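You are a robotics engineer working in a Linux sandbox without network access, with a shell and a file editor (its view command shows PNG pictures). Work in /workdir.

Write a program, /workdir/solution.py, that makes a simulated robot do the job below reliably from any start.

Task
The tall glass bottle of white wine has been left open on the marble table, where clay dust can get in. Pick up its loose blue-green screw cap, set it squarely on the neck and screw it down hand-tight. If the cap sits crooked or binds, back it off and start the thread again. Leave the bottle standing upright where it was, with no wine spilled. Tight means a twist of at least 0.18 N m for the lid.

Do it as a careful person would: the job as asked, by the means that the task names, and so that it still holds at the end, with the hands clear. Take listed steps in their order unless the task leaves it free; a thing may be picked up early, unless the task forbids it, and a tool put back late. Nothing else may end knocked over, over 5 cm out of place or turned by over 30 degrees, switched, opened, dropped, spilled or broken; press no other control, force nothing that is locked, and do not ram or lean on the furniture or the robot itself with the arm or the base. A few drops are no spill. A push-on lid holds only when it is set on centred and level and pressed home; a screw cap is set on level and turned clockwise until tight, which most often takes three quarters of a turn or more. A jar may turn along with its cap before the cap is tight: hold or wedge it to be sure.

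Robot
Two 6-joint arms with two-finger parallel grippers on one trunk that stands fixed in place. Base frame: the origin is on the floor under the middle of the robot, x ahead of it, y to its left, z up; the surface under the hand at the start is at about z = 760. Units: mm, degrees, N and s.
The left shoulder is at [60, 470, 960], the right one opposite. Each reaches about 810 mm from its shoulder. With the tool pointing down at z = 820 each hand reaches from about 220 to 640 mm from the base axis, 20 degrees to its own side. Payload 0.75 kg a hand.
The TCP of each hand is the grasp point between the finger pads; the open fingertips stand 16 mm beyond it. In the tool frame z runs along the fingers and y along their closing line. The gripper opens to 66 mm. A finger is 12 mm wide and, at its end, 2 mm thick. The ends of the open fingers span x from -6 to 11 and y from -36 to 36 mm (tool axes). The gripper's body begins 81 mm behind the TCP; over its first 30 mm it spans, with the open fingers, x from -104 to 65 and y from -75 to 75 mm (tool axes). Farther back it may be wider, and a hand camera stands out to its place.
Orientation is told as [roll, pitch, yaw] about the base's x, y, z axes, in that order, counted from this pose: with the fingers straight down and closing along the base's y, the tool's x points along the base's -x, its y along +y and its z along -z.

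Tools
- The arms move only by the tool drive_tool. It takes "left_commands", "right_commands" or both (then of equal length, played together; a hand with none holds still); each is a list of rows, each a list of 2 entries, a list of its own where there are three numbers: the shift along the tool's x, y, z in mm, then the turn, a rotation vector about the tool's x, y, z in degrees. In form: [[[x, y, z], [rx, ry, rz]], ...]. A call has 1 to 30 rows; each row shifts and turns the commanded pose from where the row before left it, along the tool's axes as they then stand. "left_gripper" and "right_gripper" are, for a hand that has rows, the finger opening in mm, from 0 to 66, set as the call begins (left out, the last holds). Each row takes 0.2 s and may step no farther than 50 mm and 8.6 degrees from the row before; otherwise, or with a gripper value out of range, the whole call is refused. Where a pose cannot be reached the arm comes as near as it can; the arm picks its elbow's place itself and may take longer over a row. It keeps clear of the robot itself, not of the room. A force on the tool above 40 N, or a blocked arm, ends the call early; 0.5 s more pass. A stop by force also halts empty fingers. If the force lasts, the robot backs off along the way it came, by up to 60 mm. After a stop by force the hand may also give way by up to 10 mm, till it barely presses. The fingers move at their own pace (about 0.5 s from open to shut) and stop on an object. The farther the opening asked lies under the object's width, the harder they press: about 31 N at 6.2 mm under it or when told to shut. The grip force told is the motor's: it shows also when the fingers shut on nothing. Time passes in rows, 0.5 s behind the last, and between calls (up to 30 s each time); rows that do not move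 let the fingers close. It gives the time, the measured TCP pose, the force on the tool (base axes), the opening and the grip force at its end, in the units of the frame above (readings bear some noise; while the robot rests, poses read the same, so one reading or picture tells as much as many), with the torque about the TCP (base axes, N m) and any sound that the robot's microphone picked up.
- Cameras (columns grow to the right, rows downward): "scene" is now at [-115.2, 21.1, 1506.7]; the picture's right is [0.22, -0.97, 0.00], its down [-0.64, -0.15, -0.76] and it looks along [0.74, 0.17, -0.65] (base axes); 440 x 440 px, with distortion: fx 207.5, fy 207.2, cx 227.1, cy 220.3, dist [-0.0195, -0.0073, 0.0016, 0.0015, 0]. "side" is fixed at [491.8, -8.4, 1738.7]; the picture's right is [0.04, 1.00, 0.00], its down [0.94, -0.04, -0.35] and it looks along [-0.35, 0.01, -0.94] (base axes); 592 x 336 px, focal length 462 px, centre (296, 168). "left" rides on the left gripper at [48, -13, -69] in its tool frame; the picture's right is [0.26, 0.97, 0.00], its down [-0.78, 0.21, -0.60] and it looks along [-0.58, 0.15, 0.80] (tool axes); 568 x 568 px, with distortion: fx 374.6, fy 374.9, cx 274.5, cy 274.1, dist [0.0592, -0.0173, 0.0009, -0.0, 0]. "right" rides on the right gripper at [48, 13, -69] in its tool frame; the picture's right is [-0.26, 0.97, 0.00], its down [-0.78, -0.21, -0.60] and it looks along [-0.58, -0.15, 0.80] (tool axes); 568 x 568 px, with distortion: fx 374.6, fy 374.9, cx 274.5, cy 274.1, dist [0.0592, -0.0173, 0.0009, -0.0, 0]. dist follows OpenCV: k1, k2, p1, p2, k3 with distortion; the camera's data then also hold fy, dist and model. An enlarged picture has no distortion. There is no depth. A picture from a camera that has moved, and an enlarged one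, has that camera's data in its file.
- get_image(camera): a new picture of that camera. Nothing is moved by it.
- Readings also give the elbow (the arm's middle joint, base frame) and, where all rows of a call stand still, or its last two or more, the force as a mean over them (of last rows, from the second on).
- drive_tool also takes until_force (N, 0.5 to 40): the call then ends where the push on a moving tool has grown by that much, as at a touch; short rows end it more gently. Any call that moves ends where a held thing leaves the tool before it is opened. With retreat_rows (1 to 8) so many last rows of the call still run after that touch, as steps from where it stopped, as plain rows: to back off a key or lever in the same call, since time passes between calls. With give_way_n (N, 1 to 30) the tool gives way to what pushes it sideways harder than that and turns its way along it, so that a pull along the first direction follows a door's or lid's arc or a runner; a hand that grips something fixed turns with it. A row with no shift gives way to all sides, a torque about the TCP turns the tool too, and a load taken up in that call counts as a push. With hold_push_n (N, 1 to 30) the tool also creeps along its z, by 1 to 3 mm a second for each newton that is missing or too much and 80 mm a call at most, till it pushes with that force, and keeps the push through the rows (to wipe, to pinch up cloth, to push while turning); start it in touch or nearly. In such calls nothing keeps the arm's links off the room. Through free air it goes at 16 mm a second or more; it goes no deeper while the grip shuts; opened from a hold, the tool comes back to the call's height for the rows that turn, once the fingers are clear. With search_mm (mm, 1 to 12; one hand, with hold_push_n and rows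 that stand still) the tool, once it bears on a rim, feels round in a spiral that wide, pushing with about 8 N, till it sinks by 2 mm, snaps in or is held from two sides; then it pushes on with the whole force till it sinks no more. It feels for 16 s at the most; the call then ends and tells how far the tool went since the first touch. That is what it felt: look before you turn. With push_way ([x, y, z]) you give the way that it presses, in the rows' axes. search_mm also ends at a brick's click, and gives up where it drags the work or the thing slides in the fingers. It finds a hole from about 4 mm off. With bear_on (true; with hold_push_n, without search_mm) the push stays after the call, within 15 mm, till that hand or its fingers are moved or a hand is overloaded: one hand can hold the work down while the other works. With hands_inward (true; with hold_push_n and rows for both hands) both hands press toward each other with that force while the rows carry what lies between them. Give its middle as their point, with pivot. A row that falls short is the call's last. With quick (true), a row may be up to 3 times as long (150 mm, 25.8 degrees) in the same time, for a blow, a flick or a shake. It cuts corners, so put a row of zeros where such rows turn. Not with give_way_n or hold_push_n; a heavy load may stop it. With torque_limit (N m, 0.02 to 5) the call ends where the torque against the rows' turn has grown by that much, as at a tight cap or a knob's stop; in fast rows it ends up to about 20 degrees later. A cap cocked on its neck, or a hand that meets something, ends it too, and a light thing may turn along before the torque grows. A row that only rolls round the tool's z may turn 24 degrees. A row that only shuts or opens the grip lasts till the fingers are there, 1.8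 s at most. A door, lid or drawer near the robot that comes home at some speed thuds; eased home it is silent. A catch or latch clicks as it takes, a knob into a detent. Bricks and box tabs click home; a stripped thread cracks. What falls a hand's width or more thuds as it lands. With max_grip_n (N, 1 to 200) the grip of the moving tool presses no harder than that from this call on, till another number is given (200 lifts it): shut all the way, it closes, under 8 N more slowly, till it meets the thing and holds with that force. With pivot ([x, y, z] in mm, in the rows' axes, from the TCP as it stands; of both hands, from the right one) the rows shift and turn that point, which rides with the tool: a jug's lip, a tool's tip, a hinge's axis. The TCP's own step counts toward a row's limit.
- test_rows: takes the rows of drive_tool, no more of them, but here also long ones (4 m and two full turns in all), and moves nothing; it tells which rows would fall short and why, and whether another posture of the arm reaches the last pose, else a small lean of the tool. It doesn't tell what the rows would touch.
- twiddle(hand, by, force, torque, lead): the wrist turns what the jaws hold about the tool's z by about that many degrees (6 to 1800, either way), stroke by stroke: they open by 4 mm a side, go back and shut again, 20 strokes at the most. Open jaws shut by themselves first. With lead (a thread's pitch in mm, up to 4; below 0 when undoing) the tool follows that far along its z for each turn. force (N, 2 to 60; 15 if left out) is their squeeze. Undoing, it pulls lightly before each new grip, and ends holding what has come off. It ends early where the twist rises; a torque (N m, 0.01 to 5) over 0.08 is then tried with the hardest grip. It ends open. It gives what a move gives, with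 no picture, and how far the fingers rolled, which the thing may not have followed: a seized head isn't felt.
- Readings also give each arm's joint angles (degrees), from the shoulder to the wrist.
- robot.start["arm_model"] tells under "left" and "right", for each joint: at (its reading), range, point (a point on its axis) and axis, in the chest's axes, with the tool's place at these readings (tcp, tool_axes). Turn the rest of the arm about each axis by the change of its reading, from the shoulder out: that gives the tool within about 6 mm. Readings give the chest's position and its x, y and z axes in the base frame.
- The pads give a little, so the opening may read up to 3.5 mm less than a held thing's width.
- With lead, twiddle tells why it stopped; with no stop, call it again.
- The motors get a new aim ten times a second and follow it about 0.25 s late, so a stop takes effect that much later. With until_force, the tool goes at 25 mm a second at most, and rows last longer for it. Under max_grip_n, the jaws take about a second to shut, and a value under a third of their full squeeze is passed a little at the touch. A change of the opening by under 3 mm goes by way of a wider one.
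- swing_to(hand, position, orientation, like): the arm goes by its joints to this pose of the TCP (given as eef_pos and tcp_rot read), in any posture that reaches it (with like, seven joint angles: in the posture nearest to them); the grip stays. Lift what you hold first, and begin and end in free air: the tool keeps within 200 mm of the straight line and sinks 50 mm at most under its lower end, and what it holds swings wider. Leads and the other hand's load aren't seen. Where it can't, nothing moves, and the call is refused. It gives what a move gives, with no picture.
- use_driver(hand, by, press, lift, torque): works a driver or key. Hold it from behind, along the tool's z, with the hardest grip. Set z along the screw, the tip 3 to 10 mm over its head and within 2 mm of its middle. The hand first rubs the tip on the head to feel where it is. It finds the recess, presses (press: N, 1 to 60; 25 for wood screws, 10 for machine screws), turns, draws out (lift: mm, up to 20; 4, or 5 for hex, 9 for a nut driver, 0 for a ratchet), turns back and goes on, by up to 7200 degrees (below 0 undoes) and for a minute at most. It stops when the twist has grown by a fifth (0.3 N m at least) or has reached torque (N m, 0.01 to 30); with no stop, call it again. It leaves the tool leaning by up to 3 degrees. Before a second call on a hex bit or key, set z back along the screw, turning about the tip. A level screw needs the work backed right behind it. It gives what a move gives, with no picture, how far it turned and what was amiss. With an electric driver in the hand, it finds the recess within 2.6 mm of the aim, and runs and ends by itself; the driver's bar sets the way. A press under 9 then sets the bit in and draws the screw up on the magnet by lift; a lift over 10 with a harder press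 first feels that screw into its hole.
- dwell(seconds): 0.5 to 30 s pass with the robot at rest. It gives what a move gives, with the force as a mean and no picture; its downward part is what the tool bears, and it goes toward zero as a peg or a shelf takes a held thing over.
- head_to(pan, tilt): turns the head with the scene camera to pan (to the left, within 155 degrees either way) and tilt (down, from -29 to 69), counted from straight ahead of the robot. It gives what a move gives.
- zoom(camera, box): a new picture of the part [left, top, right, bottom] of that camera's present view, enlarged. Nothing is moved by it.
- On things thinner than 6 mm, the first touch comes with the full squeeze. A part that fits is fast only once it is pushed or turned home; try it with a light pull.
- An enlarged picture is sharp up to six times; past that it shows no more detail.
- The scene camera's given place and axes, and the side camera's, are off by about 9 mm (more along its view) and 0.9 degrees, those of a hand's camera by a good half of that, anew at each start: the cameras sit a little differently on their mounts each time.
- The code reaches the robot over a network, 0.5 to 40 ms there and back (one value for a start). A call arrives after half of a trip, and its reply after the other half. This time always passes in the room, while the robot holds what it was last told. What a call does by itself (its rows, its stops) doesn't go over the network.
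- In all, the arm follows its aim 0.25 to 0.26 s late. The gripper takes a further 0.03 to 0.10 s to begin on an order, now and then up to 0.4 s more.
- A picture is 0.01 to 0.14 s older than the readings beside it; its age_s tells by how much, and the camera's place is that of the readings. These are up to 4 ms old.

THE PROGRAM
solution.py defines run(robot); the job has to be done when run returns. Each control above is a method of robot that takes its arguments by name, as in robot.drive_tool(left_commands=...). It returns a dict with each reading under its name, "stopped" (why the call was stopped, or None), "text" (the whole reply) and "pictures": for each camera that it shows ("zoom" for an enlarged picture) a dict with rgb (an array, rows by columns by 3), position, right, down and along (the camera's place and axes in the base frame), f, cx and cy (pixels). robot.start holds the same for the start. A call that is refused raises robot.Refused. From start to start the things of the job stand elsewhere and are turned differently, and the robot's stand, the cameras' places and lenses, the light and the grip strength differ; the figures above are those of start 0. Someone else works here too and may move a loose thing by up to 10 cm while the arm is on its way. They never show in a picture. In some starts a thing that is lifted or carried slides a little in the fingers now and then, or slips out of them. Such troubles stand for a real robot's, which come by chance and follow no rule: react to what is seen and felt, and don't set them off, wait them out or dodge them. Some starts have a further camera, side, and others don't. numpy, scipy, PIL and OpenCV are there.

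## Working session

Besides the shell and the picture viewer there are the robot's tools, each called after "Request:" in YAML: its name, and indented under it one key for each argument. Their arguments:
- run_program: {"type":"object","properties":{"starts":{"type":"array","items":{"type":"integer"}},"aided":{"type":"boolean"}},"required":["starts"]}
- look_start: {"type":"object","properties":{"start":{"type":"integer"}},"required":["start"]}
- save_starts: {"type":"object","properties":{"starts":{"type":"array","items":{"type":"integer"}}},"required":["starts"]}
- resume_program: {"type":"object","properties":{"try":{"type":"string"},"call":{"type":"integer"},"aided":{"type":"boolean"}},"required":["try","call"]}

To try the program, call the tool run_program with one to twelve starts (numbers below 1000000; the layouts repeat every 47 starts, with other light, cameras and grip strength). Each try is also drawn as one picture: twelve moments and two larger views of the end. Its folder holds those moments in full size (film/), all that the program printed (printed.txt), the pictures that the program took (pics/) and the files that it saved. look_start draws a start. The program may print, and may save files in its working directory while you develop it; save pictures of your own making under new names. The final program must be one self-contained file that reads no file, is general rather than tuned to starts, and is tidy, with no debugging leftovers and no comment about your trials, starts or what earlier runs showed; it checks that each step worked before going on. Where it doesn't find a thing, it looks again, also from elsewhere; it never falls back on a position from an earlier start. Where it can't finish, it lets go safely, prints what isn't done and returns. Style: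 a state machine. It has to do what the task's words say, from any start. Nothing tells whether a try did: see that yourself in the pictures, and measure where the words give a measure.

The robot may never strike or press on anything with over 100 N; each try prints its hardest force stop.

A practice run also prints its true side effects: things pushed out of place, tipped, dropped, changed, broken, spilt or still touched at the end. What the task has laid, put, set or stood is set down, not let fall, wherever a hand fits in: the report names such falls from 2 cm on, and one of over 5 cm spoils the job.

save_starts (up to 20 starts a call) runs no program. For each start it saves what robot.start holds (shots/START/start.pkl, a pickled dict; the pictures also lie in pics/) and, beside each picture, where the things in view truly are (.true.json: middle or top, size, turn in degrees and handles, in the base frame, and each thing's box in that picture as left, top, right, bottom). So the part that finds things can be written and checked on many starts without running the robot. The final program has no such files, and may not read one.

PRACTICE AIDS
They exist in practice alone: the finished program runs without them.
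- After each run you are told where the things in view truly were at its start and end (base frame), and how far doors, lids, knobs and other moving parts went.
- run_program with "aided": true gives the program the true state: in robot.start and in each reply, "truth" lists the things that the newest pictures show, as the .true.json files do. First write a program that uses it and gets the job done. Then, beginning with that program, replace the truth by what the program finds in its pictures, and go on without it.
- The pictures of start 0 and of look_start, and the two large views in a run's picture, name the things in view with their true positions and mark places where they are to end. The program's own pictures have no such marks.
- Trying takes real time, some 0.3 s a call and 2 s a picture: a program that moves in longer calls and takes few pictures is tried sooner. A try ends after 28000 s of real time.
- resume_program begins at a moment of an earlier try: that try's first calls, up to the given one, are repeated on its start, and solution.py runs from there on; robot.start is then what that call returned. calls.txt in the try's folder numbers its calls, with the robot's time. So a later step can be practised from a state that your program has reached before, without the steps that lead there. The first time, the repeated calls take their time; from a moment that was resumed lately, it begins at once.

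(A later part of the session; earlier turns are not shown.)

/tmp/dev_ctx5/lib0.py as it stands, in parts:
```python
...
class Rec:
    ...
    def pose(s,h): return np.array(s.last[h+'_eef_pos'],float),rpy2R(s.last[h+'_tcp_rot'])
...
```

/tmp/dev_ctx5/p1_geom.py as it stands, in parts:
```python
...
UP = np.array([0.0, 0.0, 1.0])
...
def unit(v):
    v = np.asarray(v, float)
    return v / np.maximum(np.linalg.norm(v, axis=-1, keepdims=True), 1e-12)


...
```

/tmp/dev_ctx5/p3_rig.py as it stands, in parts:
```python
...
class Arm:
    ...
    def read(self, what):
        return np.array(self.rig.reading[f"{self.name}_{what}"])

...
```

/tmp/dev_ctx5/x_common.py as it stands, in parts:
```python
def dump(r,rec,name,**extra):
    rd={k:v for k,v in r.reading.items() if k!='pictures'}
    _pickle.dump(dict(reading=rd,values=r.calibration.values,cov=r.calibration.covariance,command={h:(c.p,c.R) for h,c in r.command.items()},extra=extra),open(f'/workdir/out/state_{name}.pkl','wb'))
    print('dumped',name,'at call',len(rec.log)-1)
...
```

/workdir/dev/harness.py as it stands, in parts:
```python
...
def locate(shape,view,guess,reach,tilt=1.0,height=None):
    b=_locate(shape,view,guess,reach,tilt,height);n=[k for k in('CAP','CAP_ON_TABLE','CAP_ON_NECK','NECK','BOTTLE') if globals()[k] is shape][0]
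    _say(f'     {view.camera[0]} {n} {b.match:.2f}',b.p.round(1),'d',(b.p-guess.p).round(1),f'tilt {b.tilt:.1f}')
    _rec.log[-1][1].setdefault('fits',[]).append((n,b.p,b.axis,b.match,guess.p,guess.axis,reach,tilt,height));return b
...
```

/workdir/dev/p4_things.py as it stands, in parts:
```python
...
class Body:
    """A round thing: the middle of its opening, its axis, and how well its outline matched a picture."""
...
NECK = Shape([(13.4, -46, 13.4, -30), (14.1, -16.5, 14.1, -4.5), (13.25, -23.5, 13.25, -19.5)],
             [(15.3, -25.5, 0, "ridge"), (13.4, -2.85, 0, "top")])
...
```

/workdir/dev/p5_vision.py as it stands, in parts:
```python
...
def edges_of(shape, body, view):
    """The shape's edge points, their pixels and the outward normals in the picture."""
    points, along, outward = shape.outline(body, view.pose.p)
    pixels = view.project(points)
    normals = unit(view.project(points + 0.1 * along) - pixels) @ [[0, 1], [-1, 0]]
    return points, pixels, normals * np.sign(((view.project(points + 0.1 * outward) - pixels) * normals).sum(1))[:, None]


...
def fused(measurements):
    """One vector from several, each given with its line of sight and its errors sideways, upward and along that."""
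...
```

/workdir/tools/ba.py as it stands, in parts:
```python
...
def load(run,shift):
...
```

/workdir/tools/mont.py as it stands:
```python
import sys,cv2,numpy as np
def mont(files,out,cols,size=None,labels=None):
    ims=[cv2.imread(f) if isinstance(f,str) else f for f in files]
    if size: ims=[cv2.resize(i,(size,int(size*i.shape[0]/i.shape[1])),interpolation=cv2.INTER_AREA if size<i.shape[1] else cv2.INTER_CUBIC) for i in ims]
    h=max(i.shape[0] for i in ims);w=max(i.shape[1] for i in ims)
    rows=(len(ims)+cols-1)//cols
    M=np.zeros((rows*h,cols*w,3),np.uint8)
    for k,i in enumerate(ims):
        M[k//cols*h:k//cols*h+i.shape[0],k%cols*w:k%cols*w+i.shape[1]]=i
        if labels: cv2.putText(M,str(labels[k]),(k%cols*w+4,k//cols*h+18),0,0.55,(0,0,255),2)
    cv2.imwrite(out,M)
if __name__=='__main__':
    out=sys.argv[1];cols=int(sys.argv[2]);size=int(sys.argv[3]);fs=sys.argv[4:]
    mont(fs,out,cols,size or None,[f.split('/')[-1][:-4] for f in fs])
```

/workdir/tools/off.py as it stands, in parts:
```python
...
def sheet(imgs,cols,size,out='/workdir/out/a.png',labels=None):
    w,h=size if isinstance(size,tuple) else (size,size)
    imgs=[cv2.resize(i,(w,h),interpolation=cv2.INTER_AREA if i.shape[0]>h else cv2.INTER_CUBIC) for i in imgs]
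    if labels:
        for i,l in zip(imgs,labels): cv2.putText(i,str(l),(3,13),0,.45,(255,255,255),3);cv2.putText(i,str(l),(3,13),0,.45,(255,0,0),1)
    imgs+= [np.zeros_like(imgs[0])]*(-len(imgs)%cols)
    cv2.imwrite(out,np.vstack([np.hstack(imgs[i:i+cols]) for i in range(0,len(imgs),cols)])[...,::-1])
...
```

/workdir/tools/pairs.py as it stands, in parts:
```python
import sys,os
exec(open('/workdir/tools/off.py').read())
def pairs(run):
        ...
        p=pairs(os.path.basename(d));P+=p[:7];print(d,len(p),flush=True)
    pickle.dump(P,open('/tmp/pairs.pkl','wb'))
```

```bash
cd /workdir && cat > tools/pv.py <<'EOF'
exec(open('/workdir/tools/off.py').read())
P=pickle.load(open('/tmp/pairs.pkl','rb'))
seen=set();ims=[];labs=[]
for p in P:
    off=p['seen'].p-p['neck'].p
    if p['run'] in seen or not 13<off[2]<26: continue
    seen.add(p['run'])
    v=p['own'];im=(255*(v.rgb/255.)**.8).astype(np.uint8).copy()
    px=edges_of(NECK,Body(p['cap'].p-p['true']),v)[1]
    for q in px[::3]: cv2.circle(im,tuple(((q+.5)*16-8).astype(int).tolist()),24,(255,0,255),-1,cv2.LINE_AA,4)
    ims.append(im);labs.append(p['run'][-3:]+' %.2f'%(p['third'][3] if p['third'] else 0))
sheet(ims[:24],6,260,labels=labs)
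print(len(P),len(ims),P[0]['own'].rgb.shape)
EOF
python3 tools/pv.py
```

```text
154 32 (568, 568, 3)
```

View /workdir/out/a.png

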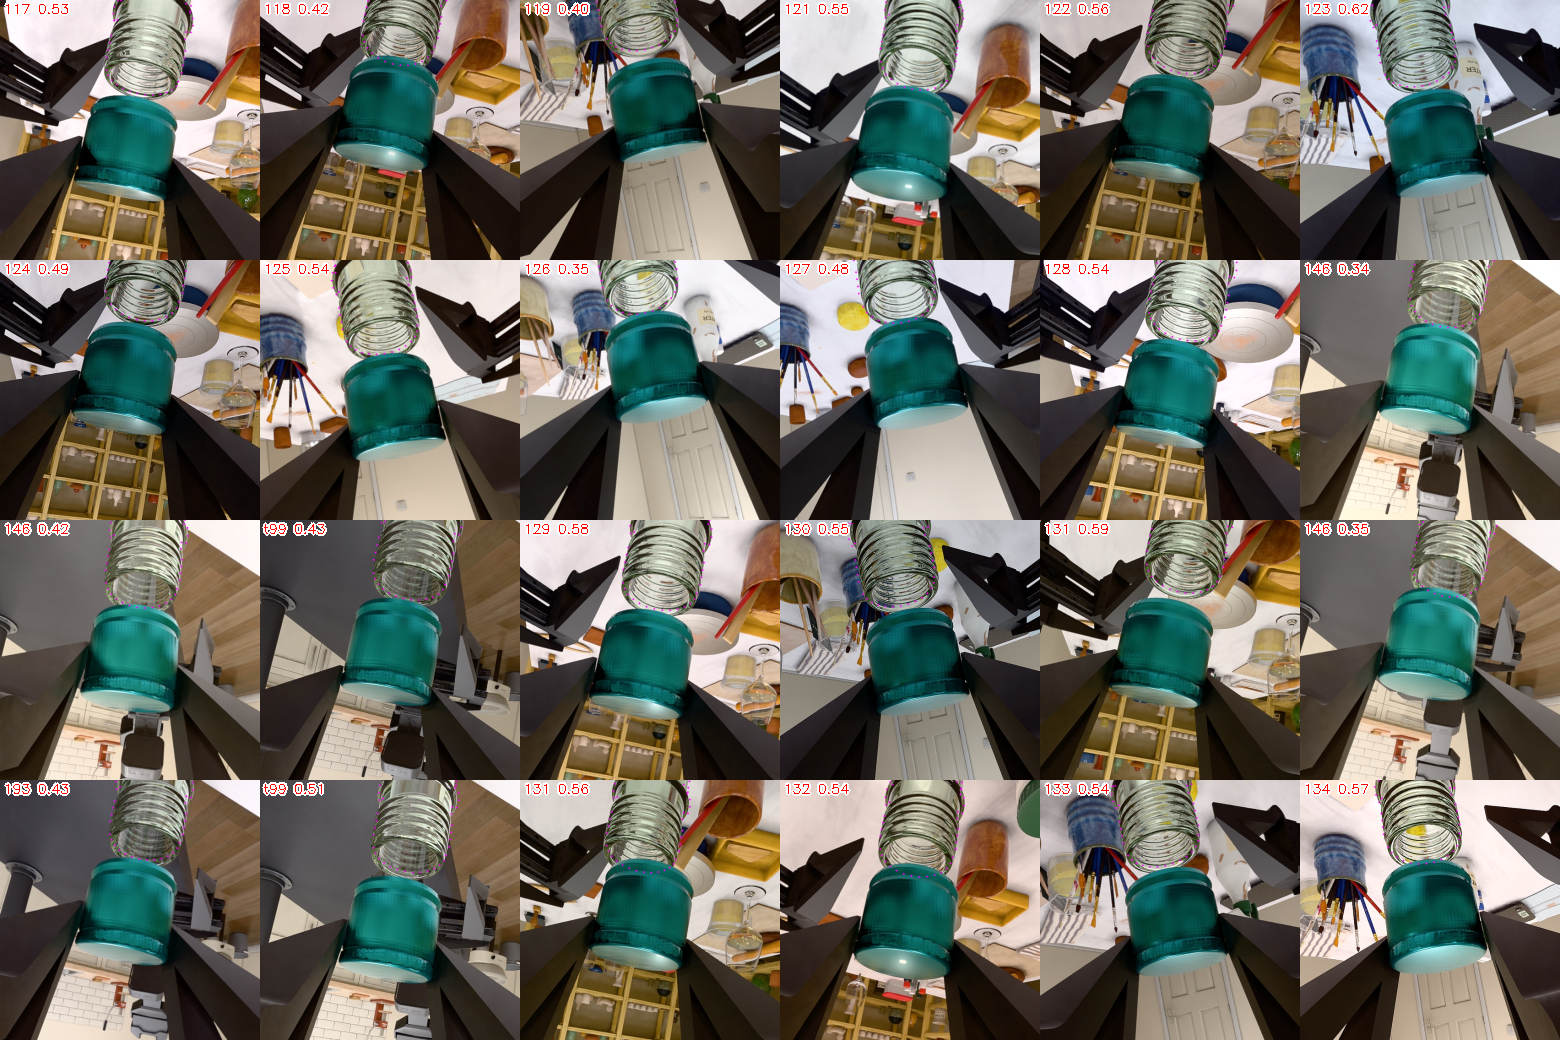

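```bash
cd /workdir && cat > tools/pe.py <<'EOF'
exec(open('/workdir/tools/off.py').read())
P=pickle.load(open('/tmp/pairs.pkl','rb'))
t0=time.time()
for p in P:
    off=p['seen'].p-p['neck'].p
    if off[2]<13 and not p['run'].endswith('140'): continue
    u=unit(p['neck'].p-p['side'].pose.p);v=p['own']
    n=locate(NECK,v,Body(p['cap'].p-off),14,0.8,5)
    o2=p['cap'].p-n.p
    w=unit(n.p-v.pose.p);sw=unit(np.cross(w,UP))
    f=fused([(off,u,(0.3,0.4,10)),(o2,w,(0.55,20,20))])
    print(p['run'][-7:],p['k'],'h',round(off[2]),'match %.2f'%n.match,'helper err',(off-p['true']).round(1),'own lat err %.1f'%((o2-p['true'])@sw),'u.sw %.2f'%(u@sw),'own',(o2-p['true']).round(1),'tri',(f-p['true']).round(1))
print(time.time()-t0)
EOF
python3 tools/pe.py
```

```text
tart117 73 h 44 match 0.41 helper err [-0.7  0.2 -1. ] own lat err 0.1 u.sw -0.66 own [-0.1 -0.  -3. ] tri [-0.3  0.7 -0.5]
tart117 78 h 17 match 0.53 helper err [ 0.8  0.8 -0.2] own lat err -0.3 u.sw -0.68 own [ 0.4 -0.6 -2.4] tri [ 0.3  0.1 -0.8]
tart118 74 h 42 match 0.30 helper err [-1.7 -2.4 -1.2] own lat err 0.4 u.sw -0.64 own [-0.2 -0.6 -2.8] tri [-0.3 -0.4  0.7]
tart118 80 h 19 match 0.40 helper err [-1.1 -0.8 -0. ] own lat err 0.7 u.sw -0.63 own [-3.9  9.6 -8.5] tri [-0.7 -0.2  0.5]
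tart119 65 h 43 match 0.08 helper err [-0.4  0.8 -1. ] own lat err -16.8 u.sw 0.71 own [-19.8   0.1  -6.6] tri [ -9.5  16.3 -14.6]
tart119 69 h 19 match 0.31 helper err [-0.2  0.6 -0.5] own lat err -11.9 u.sw 0.70 own [-14.7  -1.4  -7.5] tri [ -6.7  11.6 -10.3]
tart121 66 h 40 match 0.42 helper err [-0.6 -0.6 -1.3] own lat err 0.5 u.sw -0.61 own [-0.2 -1.1 -3.5] tri [-0.4 -0.3 -1. ]
tart121 72 h 20 match 0.45 helper err [ 0.3 -0.1 -0.7] own lat err 0.2 u.sw -0.63 own [-2.3  5.8 -6.4] tri [-0.  -0.5 -1.1]
tart121 137 h 42 match 0.32 helper err [-0.7 -2.1 -1.7] own lat err 0.4 u.sw -0.64 own [ 0.  -1.3 -2.5] tri [-0.  -1.  -0.8]
tart122 66 h 42 match 0.18 helper err [-0.2  1.2 -0.8] own lat err 14.2 u.sw -0.73 own [-16.   2.  -4.] tri [-10.6 -11.5 -11.8]
tart122 77 h 18 match 0.37 helper err [ 1.3  1.2 -1.4] own lat err -1.6 u.sw -0.67 own [-1.7 12.3 -7.4] tri [ 1.3  1.2 -1.4]
tart123 57 h 46 match 0.48 helper err [-0.1  0.5 -1. ] own lat err 0.4 u.sw 0.76 own [ 0.9  0.5 -3.2] tri [ 0.4 -0.2 -0.4]
tart123 68 h 19 match 0.43 helper err [ 0.1  0.2 -0.8] own lat err 0.1 u.sw 0.74 own [-3.7 -6.  -5.2] tri [ 0.2  0.1 -0.7]
tart124 69 h 37 match 0.20 helper err [-0.3  0.3 -0.9] own lat err 12.1 u.sw -0.73 own [-14.8   1.9  -3.5] tri [ -8.4  -9.8 -10.9]
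tart124 72 h 20 match 0.49 helper err [ 0.1  0.7 -0.6] own lat err 1.2 u.sw -0.66 own [-3.   5.5  2.1] tri [-1.  -0.7 -2. ]
tart125 64 h 47 match 0.40 helper err [-1.4  1.5 -1. ] own lat err 0.0 u.sw 0.69 own [ 0.3  0.8 -3.3] tri [-0.  -0.1  0.6]
tart125 73 h 17 match 0.55 helper err [-1.6  1.3 -0.8] own lat err 0.2 u.sw 0.68 own [ 0.3  0.2 -3.1] tri [ 0.  -0.5  1.1]
tart126 63 h 42 match 0.09 helper err [-1.1  0.8 -1.1] own lat err -0.4 u.sw 0.82 own [ -6.2  -7.5 -11.2] tri [-0.4  0.1 -0.5]
tart126 67 h 21 match 0.41 helper err [ 1.1 -0.9  0.5] own lat err 0.9 u.sw 0.81 own [-2.9 -5.6  2.4] tri [ 0.7 -0.5  0.1]
tart127 65 h 46 match 0.33 helper err [ 0.6 -0.1 -0.3] own lat err 0.5 u.sw 0.68 own [ 0.5  0.5 -3.5] tri [ 0.5  0.1 -0.5]
tart127 68 h 18 match 0.40 helper err [-0.3  1.2 -0.5] own lat err 0.1 u.sw 0.71 own [ -2.9 -11.1  -9.5] tri [0.2 0.6 0. ]
tart128 69 h 40 match 0.37 helper err [-0.4  0.4 -0.4] own lat err -0.3 u.sw -0.64 own [ 0.2  0.6 -2.5] tri [0.1 1.  0.2]
tart128 74 h 18 match 0.43 helper err [ 1.3  1.8 -0.2] own lat err 0.7 u.sw -0.64 own [-4.6 15.7 -1.6] tri [-0.6 -0.4 -2.4]
tart146 66 h 37 match 0.24 helper err [0.6 0.1 0.1] own lat err 0.2 u.sw 0.06 own [ 3.7 12.5 -3.9] tri [1.8 5.5 2.5]
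tart146 77 h 19 match 0.33 helper err [ 0.3  0.1 -0.1] own lat err -1.5 u.sw 0.09 own [  6.1  12.9 -10.6] tri [-1.2 -6.7 -3.1]
tart146 156 h 13 match 0.57 helper err [-0.2 -0.7  0.3] own lat err 0.0 u.sw -0.66 own [ 0.1 -0.1 -0.9] tri [ 0.  -0.1  0.6]
tart146 64 h 43 match 0.30 helper err [-0.8 -2.  -0.3] own lat err 0.2 u.sw 0.07 own [-0.2  0.1 -0.6] tri [-0.7 -1.5 -0. ]
tart146 72 h 19 match 0.41 helper err [ 0.1 -0.7  0.1] own lat err 0.4 u.sw 0.05 own [ 2.5  9.1 -2.5] tri [1.3 4.3 2.4]
start99 66 h 45 match 0.17 helper err [ 0.9 -0.3 -0.2] own lat err -0.3 u.sw 0.03 own [1.2 2.7 1. ] tri [1.8 3.4 1.1]
start99 73 h 18 match 0.39 helper err [-0.3  0.5  0.4] own lat err -0.5 u.sw 0.10 own [ 6.1 13.3 -3.4] tri [-1.7 -4.5 -1.5]
tart129 112 h 43 match 0.47 helper err [-0.2  0.6 -1.2] own lat err 0.3 u.sw -0.67 own [-0.2 -0.3 -3.6] tri [-0.4  0.4 -1.4]
tart129 116 h 17 match 0.46 helper err [-0.1  0.6 -0.9] own lat err 0.2 u.sw -0.69 own [-2.3  6.6 -4.2] tri [-0.3  0.3 -1.2]
tart130 62 h 46 match 0.31 helper err [ 0.3  0.7 -0.9] own lat err 0.4 u.sw 0.71 own [ 0.6  0.3 -2.7] tri [ 0.6  0.3 -0.5]
tart130 73 h 18 match 0.44 helper err [-0.1  1.  -1.3] own lat err 0.8 u.sw 0.71 own [-3.8 -8.4 -4.6] tri [ 0.7 -0.5 -0.2]
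tart131 68 h 35 match 0.40 helper err [ 0.1  1.6 -2.6] own lat err 0.3 u.sw -0.54 own [-0.3  0.2 -3.7] tri [-0.4  1.1 -3.1]
tart131 73 h 20 match 0.37 helper err [ 1.4  1.1 -0.8] own lat err 0.8 u.sw -0.60 own [ -2.2   8.1 -12.9] tri [-0.6 -1.3 -3.2]
tart131 107 h 18 match 0.54 helper err [ 1.3  1.2 -0.2] own lat err 0.1 u.sw -0.58 own [-0.1 -0.2 -2.8] tri [-0.1 -0.5 -1.9]
tart146 65 h 38 match 0.22 helper err [-0.4 -3.2 -2.9] own lat err -1.2 u.sw 0.06 own [ 5.  11.1 -7.9] tri [-0.8 -5.1 -4.2]
tart146 71 h 18 match 0.35 helper err [-0.3 -2.2 -2.4] own lat err 0.1 u.sw 0.05 own [ 3.6 11.2 -7.1] tri [0.7 1.7 0.4]
tart146 118 h 37 match 0.40 helper err [-2.  -6.3  0.2] own lat err 0.3 u.sw 0.06 own [ -0.4  -0.5 -12.3] tri [-1.5 -4.2  1.6]
tart146 183 h 40 match 0.18 helper err [-0.5 -4.6 -3.7] own lat err 12.4 u.sw -0.05 own [-10.2  12.6  -7.7] tri [-20.5 -73.6 -52.8]
tart146 190 h 20 match 0.41 helper err [-0.8 -3.3 -2.3] own lat err 0.3 u.sw 0.04 own [ 2.1  7.3 -6.7] tri [0.1 0.3 0.3]
tart193 64 h 53 match 0.06 helper err [-0.2 -1.8 -2.3] own lat err 14.8 u.sw -0.19 own [-13.4  13.2  -6.7] tri [-19.8 -56.6 -35.6]
tart193 68 h 19 match 0.38 helper err [-0.6 -0.8 -0.7] own lat err -1.0 u.sw 0.05 own [ 6.9 13.5 -1.8] tri [-2.4 -6.5 -4.2]
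start99 66 h 51 match 0.17 helper err [-0.1 -1.8 -1.3] own lat err 0.1 u.sw 0.05 own [0.4 1.4 0.7] tri [0.7 1.7 0.8]
start99 71 h 20 match 0.46 helper err [0.6 0.1 0. ] own lat err -1.4 u.sw 0.09 own [ 5.  9. -4.] tri [-0.5 -4.2 -2.5]
tart131 70 h 27 match 0.30 helper err [-5.  -6.7 -5.7] own lat err 0.7 u.sw -0.60 own [ -2.5   9.9 -11.3] tri [-0.5 -1.3 -0.3]
tart131 81 h 15 match 0.54 helper err [-0.2  0.1 -1.2] own lat err -0.5 u.sw -0.60 own [ 0.6 -0.4 -1. ] tri [ 0.4  0.8 -0.5]
tart132 75 h 43 match 0.38 helper err [-1.5 -2.  -0.5] own lat err 0.9 u.sw -0.75 own [-0.5 -1.2 -2.9] tri [-0.6 -0.9  0.4]
tart132 86 h 17 match 0.55 helper err [ 0.2  0.  -0.1] own lat err -0.1 u.sw -0.72 own [ 0.4 -0.7 -3.1] tri [ 0.1  0.  -0.1]
tart133 61 h 35 match 0.45 helper err [-0.8  1.5 -0.9] own lat err 0.5 u.sw 0.76 own [-2.  -4.5  1.7] tri [ 0.4 -0.3  0.5]
tart133 69 h 19 match 0.45 helper err [ 0.2  0.3 -0.3] own lat err -0.5 u.sw 0.76 own [-3.7 -5.1 -5.6] tri [-0.2  0.7 -0.7]
tart134 59 h 39 match 0.48 helper err [-0.3  1.4 -0.3] own lat err 0.3 u.sw 0.78 own [ 1.   1.  -2.9] tri [0.6 0.4 0.7]
tart134 62 h 20 match 0.45 helper err [-0.2  0.  -0.3] own lat err 0.2 u.sw 0.78 own [ -2.4  -4.4 -12.6] tri [ 0.1 -0.3 -0. ]
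tart135 60 h 38 match 0.39 helper err [-0.   0.2 -0.5] own lat err 0.2 u.sw 0.77 own [ 0.3  0.2 -2.7] tri [ 0.2 -0.  -0.3]
tart135 67 h 17 match 0.37 helper err [-0.  -0.7  0.6] own lat err -0.2 u.sw 0.77 own [ -2.9  -5.9 -10.8] tri [-0.4 -0.3  0.2]
tart136 62 h 43 match 0.32 helper err [-1.5  0.9 -1.1] own lat err -0.1 u.sw 0.72 own [-0.3 -0.3 -2.8] tri [-0.3 -0.5  0.2]
tart136 69 h 16 match 0.45 helper err [ 0.3 -0.5 -0.5] own lat err 0.3 u.sw 0.69 own [ 0.6  1.  -2.4] tri [ 0.2 -0.4 -0.6]
tart137 67 h 41 match 0.51 helper err [-1.   0.6 -0.4] own lat err -0.3 u.sw 0.69 own [-0.2  0.4 -2.8] tri [-0.4 -0.2  0.3]
tart137 78 h 16 match 0.54 helper err [-0.2  0.2 -0.4] own lat err -0.2 u.sw 0.66 own [-0.6 -0.8 -3.2] tri [-0.2  0.2 -0.4]
tart138 94 h 34 match 0.26 helper err [-1.2 -1.8 -1.1] own lat err 0.2 u.sw -0.68 own [-0.1 -0.2 -2.9] tri [-0.2 -0.1  0.4]
tart138 99 h 18 match 0.36 helper err [-1.3 -1.4 -1.1] own lat err 2.0 u.sw -0.69 own [-8.5 11.3 -8.3] tri [-1.4 -1.7 -1.3]
tart139 73 h 38 match 0.24 helper err [ 0.5  1.2 -1.4] own lat err 1.9 u.sw -0.69 own [ -4.1   4.3 -12.4] tri [-1.4 -1.5 -3.9]
tart139 81 h 20 match 0.42 helper err [ 0.8  1.2 -1.3] own lat err -1.4 u.sw -0.70 own [-4.5 12.4 -0.7] tri [ 0.9  1.3 -1.1]
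tart140 65 h 30 match 0.47 helper err [-9.3  9.4 -8.9] own lat err 0.5 u.sw 0.72 own [ 0.6  0.2 -2.9] tri [-0.3 -1.7  1.1]
tart140 76 h 20 match 0.65 helper err [-10.1  10.5  -9.9] own lat err 0.1 u.sw 0.68 own [ 0.5  1.1 -3.3] tri [-0.4 -1.4  1. ]
tart140 81 h 10 match 0.54 helper err [-8.3  8.7 -8.5] own lat err 0.2 u.sw 0.68 own [ 0.4  0.6 -3. ] tri [-0.2 -1.2  0.6]
tart140 91 h 4 match 0.54 helper err [-10.4  10.7 -10. ] own lat err 0.8 u.sw 0.69 own [ 1.   0.4 -0.2] tri [ 0.1 -2.1  1.8]
tart140 95 h 10 match 0.58 helper err [-10.    9.9  -9.3] own lat err 0.2 u.sw 0.67 own [ 0.3  0.5 -1.9] tri [-0.4 -1.6  1.5]
tart140 99 h 7 match 0.53 helper err [-10.2  10.5  -9.5] own lat err -0.2 u.sw 0.68 own [-0.1  0.6 -2.3] tri [-0.7 -1.1  1.3]
tart140 113 h 11 match 0.67 helper err [-10.2  10.8 -10.4] own lat err 0.7 u.sw 0.67 own [ 0.9  0.9 -3.4] tri [ 0.1 -1.7  1.3]
tart141 63 h 37 match 0.53 helper err [-1.1  1.3 -1.2] own lat err 0.2 u.sw 0.67 own [ 0.3  0.3 -3.3] tri [ 0.1 -0.2  0.3]
tart141 68 h 19 match 0.47 helper err [-1.   0.8 -0.2] own lat err 0.0 u.sw 0.68 own [-2.1 -5.2 -5.3] tri [-0.1 -0.4  0.9]
start99 62 h 47 match 0.47 helper err [-0.1 -1.9 -1. ] own lat err -0.5 u.sw -0.64 own [ 0.7 -0.3 -3. ] tri [0.5 0.2 0.2]
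start99 70 h 17 match 0.59 helper err [-0.1 -1.2  0.2] own lat err -0.4 u.sw -0.60 own [ 0.7 -0.6 -1. ] tri [0.3 0.2 1. ]
12.152966976165771
```

```bash
cd /workdir && cat > tools/pe.py <<'EOF'
exec(open('/workdir/tools/off.py').read())
P=pickle.load(open('/tmp/pairs.pkl','rb'))
t0=time.time();R=[]
for p in P:
    off=p['seen'].p-p['neck'].p
    u=unit(p['neck'].p-p['side'].pose.p);v=p['own'];r={}
    for name,(dz,h) in dict(a=(0,0.5),b=(2.5,0.5),c=(2,1.5)).items():
        r[name]=[locate(NECK,v,Body(p['cap'].p-off+t*u+dz*UP),3,0.8,h) for t in (0,-5,5,-10,10,-15,15)]
    R.append(dict(r=r,run=p['run'],k=p['k'],off=off,true=p['true'],cap=p['cap'].p,eye=v.pose.p,sight=p['neck'].p-p['side'].pose.p))
pickle.dump([{**x,'r':{n:[(b.p,b.match) for b in l] for n,l in x['r'].items()}} for x in R],open('/tmp/pe.pkl','wb'))
print(time.time()-t0)
EOF
python3 tools/pe.py; cat > tools/pe2.py <<'EOF'
exec(open('/workdir/tools/off.py').read())
R=pickle.load(open('/tmp/pe.pkl','rb'));T=np.array((0,-5,5,-10,10,-15,15))
for name in 'abc':
  for pen in (0.003,0.008):
   for ds in (0.0045,0.009,0.015):
    E=[]
    for x in R:
        m=np.array([b[1] for b in x['r'][name]]);i=(m-pen*np.abs(T)).argmax();n=x['r'][name][i][0]
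        ms=[(x['off'],x['sight'],(0.3,0.4,ds*np.linalg.norm(x['sight'])+(abs(T[i]) if m[i]>0.33 else 0)))]
        if m[i]>0.33: ms.append((x['cap']-n,n-x['eye'],(0.55,20,20)))
        e=fused(ms)-x['true'];E.append(np.r_[np.hypot(*e[:2]),e[2],x['true'][2],m[i],T[i]])
    E=np.array(E);lo=E[:,2]<14;mid=(E[:,2]>=14)&(E[:,2]<27);hi=E[:,2]>=27
    print(name,pen,ds,*[f'| n{s.sum()} med {np.median(E[s,0]):.2f} p90 {np.percentile(E[s,0],90):.2f} max {E[s,0].max():.1f} m {np.median(E[s,3]):.2f}' for s in (lo,mid,hi)],(E[:,4]!=0).sum())
EOF
python3 tools/pe2.py
```

```text
213.68180751800537
a 0.003 0.0045 | n80 med 0.72 p90 2.39 max 4.7 m 0.50 | n38 med 0.64 p90 2.08 max 11.1 m 0.54 | n36 med 0.93 p90 2.58 max 6.6 m 0.37 51
a 0.003 0.009 | n80 med 0.65 p90 2.50 max 4.7 m 0.50 | n38 med 0.60 p90 2.09 max 11.4 m 0.54 | n36 med 0.91 p90 2.58 max 6.6 m 0.37 51
a 0.003 0.015 | n80 med 0.58 p90 2.38 max 5.3 m 0.50 | n38 med 0.55 p90 2.09 max 11.7 m 0.54 | n36 med 0.92 p90 2.58 max 6.6 m 0.37 51
a 0.008 0.0045 | n80 med 0.77 p90 2.39 max 4.7 m 0.50 | n38 med 0.63 p90 1.74 max 2.6 m 0.53 | n36 med 1.00 p90 2.58 max 6.6 m 0.36 24
a 0.008 0.009 | n80 med 0.65 p90 2.38 max 4.7 m 0.50 | n38 med 0.59 p90 1.75 max 2.7 m 0.53 | n36 med 0.90 p90 2.58 max 6.6 m 0.36 24
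a 0.008 0.015 | n80 med 0.58 p90 2.36 max 5.3 m 0.50 | n38 med 0.56 p90 1.75 max 2.8 m 0.53 | n36 med 0.90 p90 2.58 max 6.6 m 0.36 24
b 0.003 0.0045 | n80 med 0.75 p90 2.42 max 4.7 m 0.47 | n38 med 0.72 p90 2.14 max 12.1 m 0.54 | n36 med 0.98 p90 2.58 max 14.1 m 0.37 48
b 0.003 0.009 | n80 med 0.65 p90 2.36 max 4.7 m 0.47 | n38 med 0.56 p90 2.24 max 12.4 m 0.54 | n36 med 0.90 p90 2.58 max 14.3 m 0.37 48
b 0.003 0.015 | n80 med 0.59 p90 2.12 max 5.0 m 0.47 | n38 med 0.54 p90 2.32 max 12.8 m 0.54 | n36 med 0.93 p90 2.58 max 14.5 m 0.37 48
b 0.008 0.0045 | n80 med 0.83 p90 2.46 max 4.7 m 0.47 | n38 med 0.65 p90 1.72 max 3.8 m 0.54 | n36 med 0.98 p90 3.10 max 8.4 m 0.33 23
b 0.008 0.009 | n80 med 0.69 p90 2.36 max 4.7 m 0.47 | n38 med 0.53 p90 1.72 max 3.9 m 0.54 | n36 med 0.90 p90 3.10 max 8.4 m 0.33 23
b 0.008 0.015 | n80 med 0.63 p90 2.12 max 4.9 m 0.47 | n38 med 0.47 p90 1.73 max 4.0 m 0.54 | n36 med 0.93 p90 3.10 max 8.4 m 0.33 23
c 0.003 0.0045 | n80 med 0.80 p90 2.50 max 5.6 m 0.50 | n38 med 0.62 p90 1.73 max 3.7 m 0.54 | n36 med 0.98 p90 2.58 max 6.6 m 0.38 23
c 0.003 0.009 | n80 med 0.64 p90 2.40 max 6.6 m 0.50 | n38 med 0.54 p90 1.74 max 3.8 m 0.54 | n36 med 0.90 p90 2.58 max 6.5 m 0.38 23
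c 0.003 0.015 | n80 med 0.61 p90 2.16 max 7.7 m 0.50 | n38 med 0.52 p90 1.74 max 3.9 m 0.54 | n36 med 0.93 p90 2.58 max 6.5 m 0.38 23
c 0.008 0.0045 | n80 med 0.76 p90 2.47 max 4.7 m 0.50 | n38 med 0.62 p90 1.73 max 3.4 m 0.54 | n36 med 0.93 p90 2.58 max 6.6 m 0.35 13
c 0.008 0.009 | n80 med 0.63 p90 2.39 max 4.7 m 0.50 | n38 med 0.54 p90 1.74 max 3.4 m 0.54 | n36 med 0.88 p90 2.58 max 6.5 m 0.35 13
c 0.008 0.015 | n80 med 0.61 p90 2.16 max 4.9 m 0.50 | n38 med 0.52 p90 1.74 max 3.4 m 0.54 | n36 med 0.90 p90 2.58 max 6.5 m 0.35 13
```

```bash
cd /workdir && cat > tools/pe3.py <<'EOF'
exec(open('/workdir/tools/off.py').read())
R=pickle.load(open('/tmp/pe.pkl','rb'));T=np.array((0,-5,5,-10,10,-15,15))
name='c';pen=0.006;ds=0.013
for x in R:
    m=np.array([b[1] for b in x['r'][name]]);i=(m-pen*np.abs(T)).argmax();n=x['r'][name][i][0]
    ms=[(x['off'],x['sight'],(0.3,0.4,ds*np.linalg.norm(x['sight'])+(abs(T[i]) if m[i]>0.33 else 0)))]
    if m[i]>0.33: ms.append((x['cap']-n,n-x['eye'],(0.55,20,20)))
    e=fused(ms)-x['true'];sw=unit(np.cross(n-x['eye'],UP));u=unit(x['sight'])
    if np.hypot(*e[:2])>1.3 or T[i]: print(x['run'],x['k'],'h %.0f'%x['true'][2],'e',e.round(1),'helper',(x['off']-x['true']).round(1),'own lat %.1f'%((x['cap']-n-x['true'])@sw),'usw %.2f'%(u@sw),'t',T[i],m.round(2))
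EOF
python3 tools/pe3.py
```

```text
026_start118 74 h 43 e [-1.7 -2.4 -1.2] helper [-1.7 -2.4 -1.2] own lat 0.3 usw -0.64 t 0 [0.3  0.31 0.22 0.3  0.15 0.24 0.13]
026_start121 137 h 44 e [-0.7 -2.1 -1.7] helper [-0.7 -2.1 -1.7] own lat 0.3 usw -0.64 t 0 [0.31 0.32 0.3  0.29 0.21 0.13 0.1 ]
026_start126 63 h 43 e [-1.1  0.8 -1.1] helper [-1.1  0.8 -1.1] own lat -0.1 usw 0.82 t 0 [0.15 0.15 0.14 0.06 0.07 0.   0.09]
026_start126 71 h 8 e [-0.6  0.5 -0.8] helper [-0.4  0.3 -0.7] own lat -0.7 usw 0.82 t -5 [0.37 0.41 0.33 0.17 0.2  0.15 0.2 ]
026_start146 80 h 9 e [0.7 1.7 1.5] helper [0.7 1.9 1.6] own lat -0.2 usw 0.08 t 0 [0.4  0.37 0.39 0.34 0.24 0.35 0.2 ]
026_start146 161 h 5 e [1.  2.6 2.7] helper [1.  2.9 2.8] own lat -0.4 usw 0.05 t 0 [0.41 0.34 0.41 0.33 0.34 0.35 0.25]
027_start146 64 h 43 e [-0.8 -2.  -0.3] helper [-0.8 -2.  -0.3] own lat 0.2 usw 0.07 t 0 [0.29 0.3  0.23 0.31 0.18 0.31 0.17]
027_start146 72 h 19 e [0.5 1.  0.9] helper [ 0.1 -0.7  0.1] own lat -0.0 usw 0.06 t -5 [0.47 0.52 0.41 0.38 0.31 0.42 0.28]
027_start146 76 h 9 e [1.6 2.7 2.2] helper [1.6 3.1 2.4] own lat -1.0 usw 0.05 t 0 [0.41 0.42 0.42 0.32 0.38 0.31 0.27]
027_start146 91 h 9 e [1.  1.2 1. ] helper [1.  1.6 1.2] own lat -0.8 usw 0.06 t 0 [0.44 0.42 0.42 0.38 0.34 0.34 0.24]
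027_start146 101 h 9 e [0.4 2.2 1.5] helper [0.5 2.5 1.7] own lat 0.1 usw 0.07 t 0 [0.43 0.42 0.43 0.35 0.35 0.34 0.23]
028_start131 90 h 12 e [ 0.1  1.4 -1.3] helper [ 0.9  2.3 -0.5] own lat -0.1 usw -0.59 t 0 [0.48 0.46 0.47 0.34 0.32 0.23 0.24]
028_start131 96 h 9 e [ 0.1 -0.  -2.2] helper [2.4 2.7 0.6] own lat -0.0 usw -0.59 t 5 [0.45 0.31 0.49 0.26 0.39 0.17 0.25]
028_start146 65 h 41 e [-0.4 -3.2 -2.9] helper [-0.4 -3.2 -2.9] own lat -0.4 usw 0.05 t 0 [0.23 0.25 0.19 0.25 0.17 0.28 0.16]
028_start146 71 h 20 e [-0.3 -2.3 -2.5] helper [-0.3 -2.2 -2.4] own lat -0.5 usw 0.05 t 0 [0.37 0.36 0.24 0.37 0.22 0.36 0.2 ]
028_start146 75 h 12 e [-0.2 -2.5 -2.5] helper [-0.2 -2.4 -2.5] own lat -0.7 usw 0.05 t 0 [0.38 0.4  0.34 0.39 0.21 0.34 0.22]
028_start146 118 h 37 e [-2.  -6.2  0.2] helper [-2.  -6.3  0.2] own lat -0.1 usw 0.06 t 0 [0.38 0.37 0.35 0.39 0.27 0.4  0.24]
028_start146 183 h 44 e [-0.5 -4.6 -3.7] helper [-0.5 -4.6 -3.7] own lat -1.1 usw 0.06 t 0 [0.23 0.24 0.19 0.27 0.16 0.3  0.15]
028_start146 190 h 22 e [-0.9 -3.8 -2.6] helper [-0.8 -3.3 -2.3] own lat -0.5 usw 0.05 t -5 [0.36 0.39 0.3  0.4  0.3  0.4  0.32]
028_start193 64 h 55 e [-0.2 -1.8 -2.3] helper [-0.2 -1.8 -2.3] own lat 0.1 usw -0.03 t 0 [0.04 0.05 0.04 0.05 0.   0.05 0.  ]
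028_start193 72 h 9 e [1.9 4.3 3.4] helper [1.9 4.3 3.4] own lat -0.1 usw 0.05 t 0 [0.43 0.41 0.42 0.36 0.34 0.37 0.27]
028_start193 81 h 9 e [1.4 3.7 2.3] helper [1.3 3.4 2.2] own lat 0.4 usw 0.05 t 0 [0.42 0.43 0.4  0.39 0.37 0.37 0.24]
028_start193 86 h 7 e [0.4 2.6 2.5] helper [0.4 2.5 2.4] own lat 0.7 usw 0.05 t 0 [0.43 0.37 0.39 0.39 0.32 0.39 0.26]
028_start99 66 h 52 e [-0.1 -1.8 -1.3] helper [-0.1 -1.8 -1.3] own lat 0.6 usw 0.04 t 0 [0.18 0.19 0.14 0.21 0.13 0.23 0.13]
028_start99 75 h 10 e [1.1 2.2 1.4] helper [1.1 2.6 1.6] own lat -0.4 usw 0.10 t 0 [0.46 0.46 0.43 0.44 0.44 0.41 0.37]
028_start99 80 h 8 e [1.4 4.6 3.7] helper [1.3 4.  3.4] own lat 0.8 usw 0.09 t 0 [0.45 0.46 0.46 0.45 0.43 0.38 0.37]
029_start131 70 h 33 e [-0.2 -1.   0. ] helper [-5.  -6.7 -5.7] own lat 0.4 usw -0.60 t -15 [0.26 0.33 0.23 0.34 0.18 0.41 0.17]
029_start131 84 h 9 e [ 0.6  0.1 -1.1] helper [ 0.1 -0.4 -1.7] own lat -0.6 usw -0.63 t -5 [0.44 0.53 0.39 0.3  0.25 0.2  0.24]
029_start136 62 h 44 e [-1.5  0.9 -1.1] helper [-1.5  0.9 -1.1] own lat -0.1 usw 0.72 t 0 [0.31 0.31 0.3  0.19 0.08 0.1  0.08]
029_start138 94 h 35 e [-1.2 -1.8 -1.1] helper [-1.2 -1.8 -1.1] own lat 0.2 usw -0.68 t 0 [0.26 0.25 0.17 0.25 0.14 0.15 0.13]
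029_start139 81 h 21 e [ 0.2  0.2 -2.1] helper [ 0.8  1.2 -1.3] own lat -0.2 usw -0.70 t 5 [0.45 0.51 0.54 0.31 0.3  0.25 0.24]
029_start140 65 h 39 e [-0.3 -1.7  1.2] helper [-9.3  9.4 -8.9] own lat 0.5 usw 0.72 t -10 [0.14 0.1  0.15 0.47 0.15 0.47 0.14]
029_start140 76 h 30 e [-0.4 -1.4  1. ] helper [-10.1  10.5  -9.9] own lat 0.1 usw 0.68 t -15 [0.17 0.22 0.16 0.28 0.18 0.64 0.21]
029_start140 81 h 18 e [-0.2 -1.2  0.6] helper [-8.3  8.7 -8.5] own lat 0.2 usw 0.68 t -10 [0.16 0.25 0.13 0.53 0.19 0.52 0.21]
029_start140 91 h 14 e [ 0.  -2.   1.8] helper [-10.4  10.7 -10. ] own lat 0.7 usw 0.69 t -15 [0.16 0.15 0.19 0.24 0.22 0.48 0.21]
029_start140 95 h 19 e [-0.4 -1.7  1.5] helper [-10.    9.9  -9.3] own lat 0.2 usw 0.67 t -15 [0.14 0.15 0.15 0.27 0.22 0.57 0.2 ]
029_start140 99 h 17 e [-0.5 -1.3  1.5] helper [-10.2  10.5  -9.5] own lat -0.1 usw 0.68 t -15 [0.15 0.19 0.19 0.28 0.21 0.52 0.24]
029_start140 113 h 21 e [ 0.1 -1.7  1.4] helper [-10.2  10.8 -10.4] own lat 0.6 usw 0.67 t -15 [0.13 0.15 0.16 0.24 0.23 0.66 0.21]
029_start99 70 h 17 e [0.3 0.2 1. ] helper [-0.1 -1.2  0.2] own lat -0.4 usw -0.60 t -5 [0.59 0.64 0.63 0.49 0.24 0.23 0.2 ]
029_start99 105 h 9 e [-0.1  1.4  1.2] helper [0.6 3.6 2.5] own lat -0.4 usw -0.60 t 0 [0.52 0.46 0.52 0.23 0.53 0.19 0.22]
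```

```bash
cd /workdir && grep -v "^\[[0-9]*\]      s " runs/029_start138/diag.txt | sed -n 1,32p | cut -c1-220; grep -n -E "^\[[0-9]+\] [A-Z]|!!" runs/029_start140/diag.txt | sed -n 14,60p | cut -c1-170
```

```text
[0] SURVEY t=0 B([470 38 908.0] yaw 157 tilt 0 ) C([370 -70 772.0] yaw -180 tilt 0 )
[25] [1.8, -0.5, -0.0, -1.1, -2.0, -0.6, 0.6, 6.4, 4.6, 0.1, -0.4, -0.4, -1.7, -0.4, -0.2, 1.2, 5.5, -1.2, 2.6, -0.7, -4.2, 0.5, 0.1, -0.0, -3.8, 10.1, 13.5, 0.9, 0.1, 1.8]
[25] FIND t=16 B([470 38 908.0] yaw 157 tilt 0 ) C([370 -70 772.0] yaw -180 tilt 0 )
[28] APPROACH t=16 B([470 38 908.0] yaw 157 tilt 0 ) C([370 -70 772.0] yaw -180 tilt 0 )
[28]    PLAN right 45 [75. 25.] [-62.  90.   0.] 53 seat 60
[34] PICK t=25 B([470 38 908.0] yaw 157 tilt 0 ) C([370 -70 772.0] yaw -180 tilt 0 )
[35]      r CAP_ON_TABLE 0.70 [348.4 -63.7 764.4] d [-20.4  15.2   6.5] tilt 1.5
[38]      r CAP_ON_TABLE 0.74 [362.4 -73.5 763.8] d [14.1 -9.8 -0.7] tilt 0.5
[38]   !! pick Moved('the cap on the table is not where it was')
[38] RECOVER t=28 B([470 38 908.0] yaw 157 tilt 0 ) C([370 -70 772.0] yaw -180 tilt 0 )
[40] FIND t=34 B([470 38 908.0] yaw 157 tilt 0 ) C([370 -70 772.0] yaw -180 tilt 0 )
[43] APPROACH t=34 B([470 38 908.0] yaw 157 tilt 0 ) C([370 -70 772.0] yaw -180 tilt 0 )
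[43]    PLAN right 45 [75. 25.] [-62.  90.   0.] 53 seat 60
[49] PICK t=40 B([470 38 908.0] yaw 157 tilt 0 ) C([370 -70 772.0] yaw -180 tilt 0 )
[50]      r CAP_ON_TABLE 0.70 [347.8 -63.4 764.4] d [-21.   15.4   6.6] tilt 1.7
[53]      r CAP_ON_TABLE 0.74 [362.4 -73.4 763.8] d [ 14.5 -10.   -0.6] tilt 0.5
[53]   !! pick Moved('the cap on the table is not where it was')
[53] RECOVER t=43 B([470 38 908.0] yaw 157 tilt 0 ) C([370 -70 772.0] yaw -180 tilt 0 )
[55] FIND t=48 B([470 38 908.0] yaw 157 tilt 0 ) C([370 -70 772.0] yaw -180 tilt 0 )
[58] APPROACH t=48 B([470 38 908.0] yaw 157 tilt 0 ) C([370 -70 772.0] yaw -180 tilt 0 )
[58]    PLAN left 45 [-22. -72.] [65. 90.  0.] 61 seat -67
[68] PICK t=57 B([470 38 908.0] yaw 157 tilt 0 ) C([370 -70 772.0] yaw -180 tilt 0 )
[69]      l CAP_ON_TABLE 0.68 [364.6 -77.1 766.2] d [-4.2  1.7  8.2] tilt 0.1
[71]      l CAP_ON_TABLE 0.64 [364.2 -77.2 766.6] d [-0.3 -0.1  0.4] tilt 0.7
[76] CARRY t=66 B([470 38 908.0] yaw 157 tilt 0 ) C([327 -35 845.0] yaw 179 tilt 1 )
[77]      l CAP 0.65 [322.3 -39.9 839.2] d [-0.3 -0.2  1.5] tilt 3.0
[77]    PLAN left 45 [-22. -72.] [65. 90.  0.] 61 seat -67
[85] WATCH t=74 B([470 38 908.0] yaw 157 tilt 0 ) C([475 37 1102.0] yaw 153 tilt 0 )
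[92]      r NECK 0.62 [ 465.1   29.6 1058.3] d [-5.3  2.  -0.5] tilt 0.2
[92] ALIGN t=80 B([470 38 908.0] yaw 157 tilt 0 ) C([475 36 1103.0] yaw 153 tilt 0 )
[93]      l CAP 0.68 [ 470.3   28.1 1096.5] d [-0.9 -0.3 -0.5] tilt 1.8
[94]      r CAP 0.74 [ 469.    25.8 1092.3] d [ 1.3 -3.3 -4. ] tilt 0.3
124:[178] SEAT t=116 B([344 63 908.0] yaw 155 tilt 0 ) C([354 55 1087.0] yaw -159 tilt 0 )
126:[190]   !! measure_on_neck Moved('the neck is not under the cap')
127:[190]   !! seat Moved('the neck is not under the cap')
128:[190] RECOVER t=125 B([344 63 908.0] yaw 155 tilt 0 ) C([354 56 1068.0] yaw -159 tilt 1 )
130:[195] CARRY t=135 B([344 63 908.0] yaw 155 tilt 0 ) C([410 -319 1123.0] yaw 138 tilt 15 )
136:[202] WATCH t=141 B([344 63 908.0] yaw 155 tilt 0 ) C([347 68 1107.0] yaw -159 tilt 0 )
141:[209] ALIGN t=147 B([344 63 908.0] yaw 155 tilt 0 ) C([346 69 1107.0] yaw -159 tilt 0 )
161:[226] SEAT t=156 B([344 63 908.0] yaw 155 tilt 0 ) C([344 66 1080.0] yaw -159 tilt 1 )
165:[239] HOLD t=166 B([344 63 908.0] yaw 155 tilt 0 ) C([343 69 1062.0] yaw -163 tilt 29 )
167:[240]   !! measure_on_neck Moved('the cap is not at the neck')
168:[240]   !! hold Moved('the cap is not at the neck')
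169:[240] RECOVER t=166 B([344 63 908.0] yaw 155 tilt 0 ) C([343 69 1062.0] yaw -163 tilt 29 )
170:[244] FIND t=177 B([344 63 908.0] yaw 155 tilt 0 ) C([343 69 1062.0] yaw -163 tilt 29 )
173:[247] COME_TO_CAP t=177 B([344 63 908.0] yaw 155 tilt 0 ) C([343 69 1062.0] yaw -163 tilt 29 )
178:[253]   !! come_to_cap Moved('the cap on the neck is not where it was')
179:[253] RECOVER t=182 B([344 63 908.0] yaw 155 tilt 0 ) C([343 69 1062.0] yaw -163 tilt 29 )
180:[255] FIND t=187 B([344 63 908.0] yaw 155 tilt 0 ) C([343 69 1062.0] yaw -163 tilt 29 )
183:[258] COME_TO_CAP t=187 B([344 63 908.0] yaw 155 tilt 0 ) C([343 69 1062.0] yaw -163 tilt 29 )
188:[264]   !! come_to_cap Moved('the cap on the neck is not where it was')
189:[264] RECOVER t=193 B([344 63 908.0] yaw 155 tilt 0 ) C([343 69 1062.0] yaw -163 tilt 29 )
190:[266] FIND t=198 B([344 63 908.0] yaw 155 tilt 0 ) C([343 69 1062.0] yaw -163 tilt 29 )
193:[269] COME_TO_CAP t=198 B([344 63 908.0] yaw 155 tilt 0 ) C([343 69 1062.0] yaw -163 tilt 29 )
200:[279]   !! come_to_cap Moved('the cap on the neck is not where it was')
201:[279] RECOVER t=206 B([344 63 908.0] yaw 155 tilt 0 ) C([343 69 1062.0] yaw -163 tilt 29 )
202:[281] FIND t=212 B([344 63 908.0] yaw 155 tilt 0 ) C([343 69 1062.0] yaw -163 tilt 29 )
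205:[284] COME_TO_CAP t=212 B([344 63 908.0] yaw 155 tilt 0 ) C([343 69 1062.0] yaw -163 tilt 29 )
210:[290]   !! come_to_cap Moved('the cap on the neck is not where it was')
211:[290] RECOVER t=217 B([344 63 908.0] yaw 155 tilt 0 ) C([343 69 1062.0] yaw -163 tilt 29 )
212:[292] FIND t=222 B([344 63 908.0] yaw 155 tilt 0 ) C([343 69 1062.0] yaw -163 tilt 29 )
215:[295] COME_TO_CAP t=222 B([344 63 908.0] yaw 155 tilt 0 ) C([343 69 1062.0] yaw -163 tilt 29 )
222:[305]   !! come_to_cap Moved('the cap on the neck is not where it was')
223:[305] RECOVER t=230 B([344 63 908.0] yaw 155 tilt 0 ) C([343 69 1062.0] yaw -163 tilt 29 )
224:[307] FIND t=236 B([344 63 908.0] yaw 155 tilt 0 ) C([343 69 1062.0] yaw -163 tilt 29 )
227:[310] COME_TO_CAP t=236 B([344 63 908.0] yaw 155 tilt 0 ) C([343 69 1062.0] yaw -163 tilt 29 )
232:[316] WATCH t=241 B([344 63 908.0] yaw 155 tilt 0 ) C([343 69 1062.0] yaw -163 tilt 29 )
238:[325]   !! watch Moved('the cap on the neck is not where it was')
239:[325] RECOVER t=248 B([344 63 908.0] yaw 155 tilt 0 ) C([343 69 1062.0] yaw -163 tilt 29 )
240:[329] FIND t=259 B([344 63 908.0] yaw 155 tilt 0 ) C([343 69 1062.0] yaw -163 tilt 29 )
243:[332] COME_TO_CAP t=259 B([344 63 908.0] yaw 155 tilt 0 ) C([343 69 1062.0] yaw -163 tilt 29 )
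250:[342]   !! come_to_cap Moved('the cap on the neck is not where it was')
251:[342] RECOVER t=267 B([344 63 908.0] yaw 155 tilt 0 ) C([343 69 1062.0] yaw -163 tilt 29 )
252:[344] FIND t=273 B([344 63 908.0] yaw 155 tilt 0 ) C([343 69 1062.0] yaw -163 tilt 29 )
255:[347] COME_TO_CAP t=273 B([344 63 908.0] yaw 155 tilt 0 ) C([343 69 1062.0] yaw -163 tilt 29 )
260:[353]   !! come_to_cap Moved('the cap on the neck is not where it was')
261:[353] RECOVER t=279 B([344 63 908.0] yaw 155 tilt 0 ) C([343 69 1062.0] yaw -163 tilt 29 )
262:[355] FIND t=284 B([344 63 908.0] yaw 155 tilt 0 ) C([343 69 1062.0] yaw -163 tilt 29 )
265:[358] COME_TO_CAP t=284 B([344 63 908.0] yaw 155 tilt 0 ) C([343 69 1062.0] yaw -163 tilt 29 )
```

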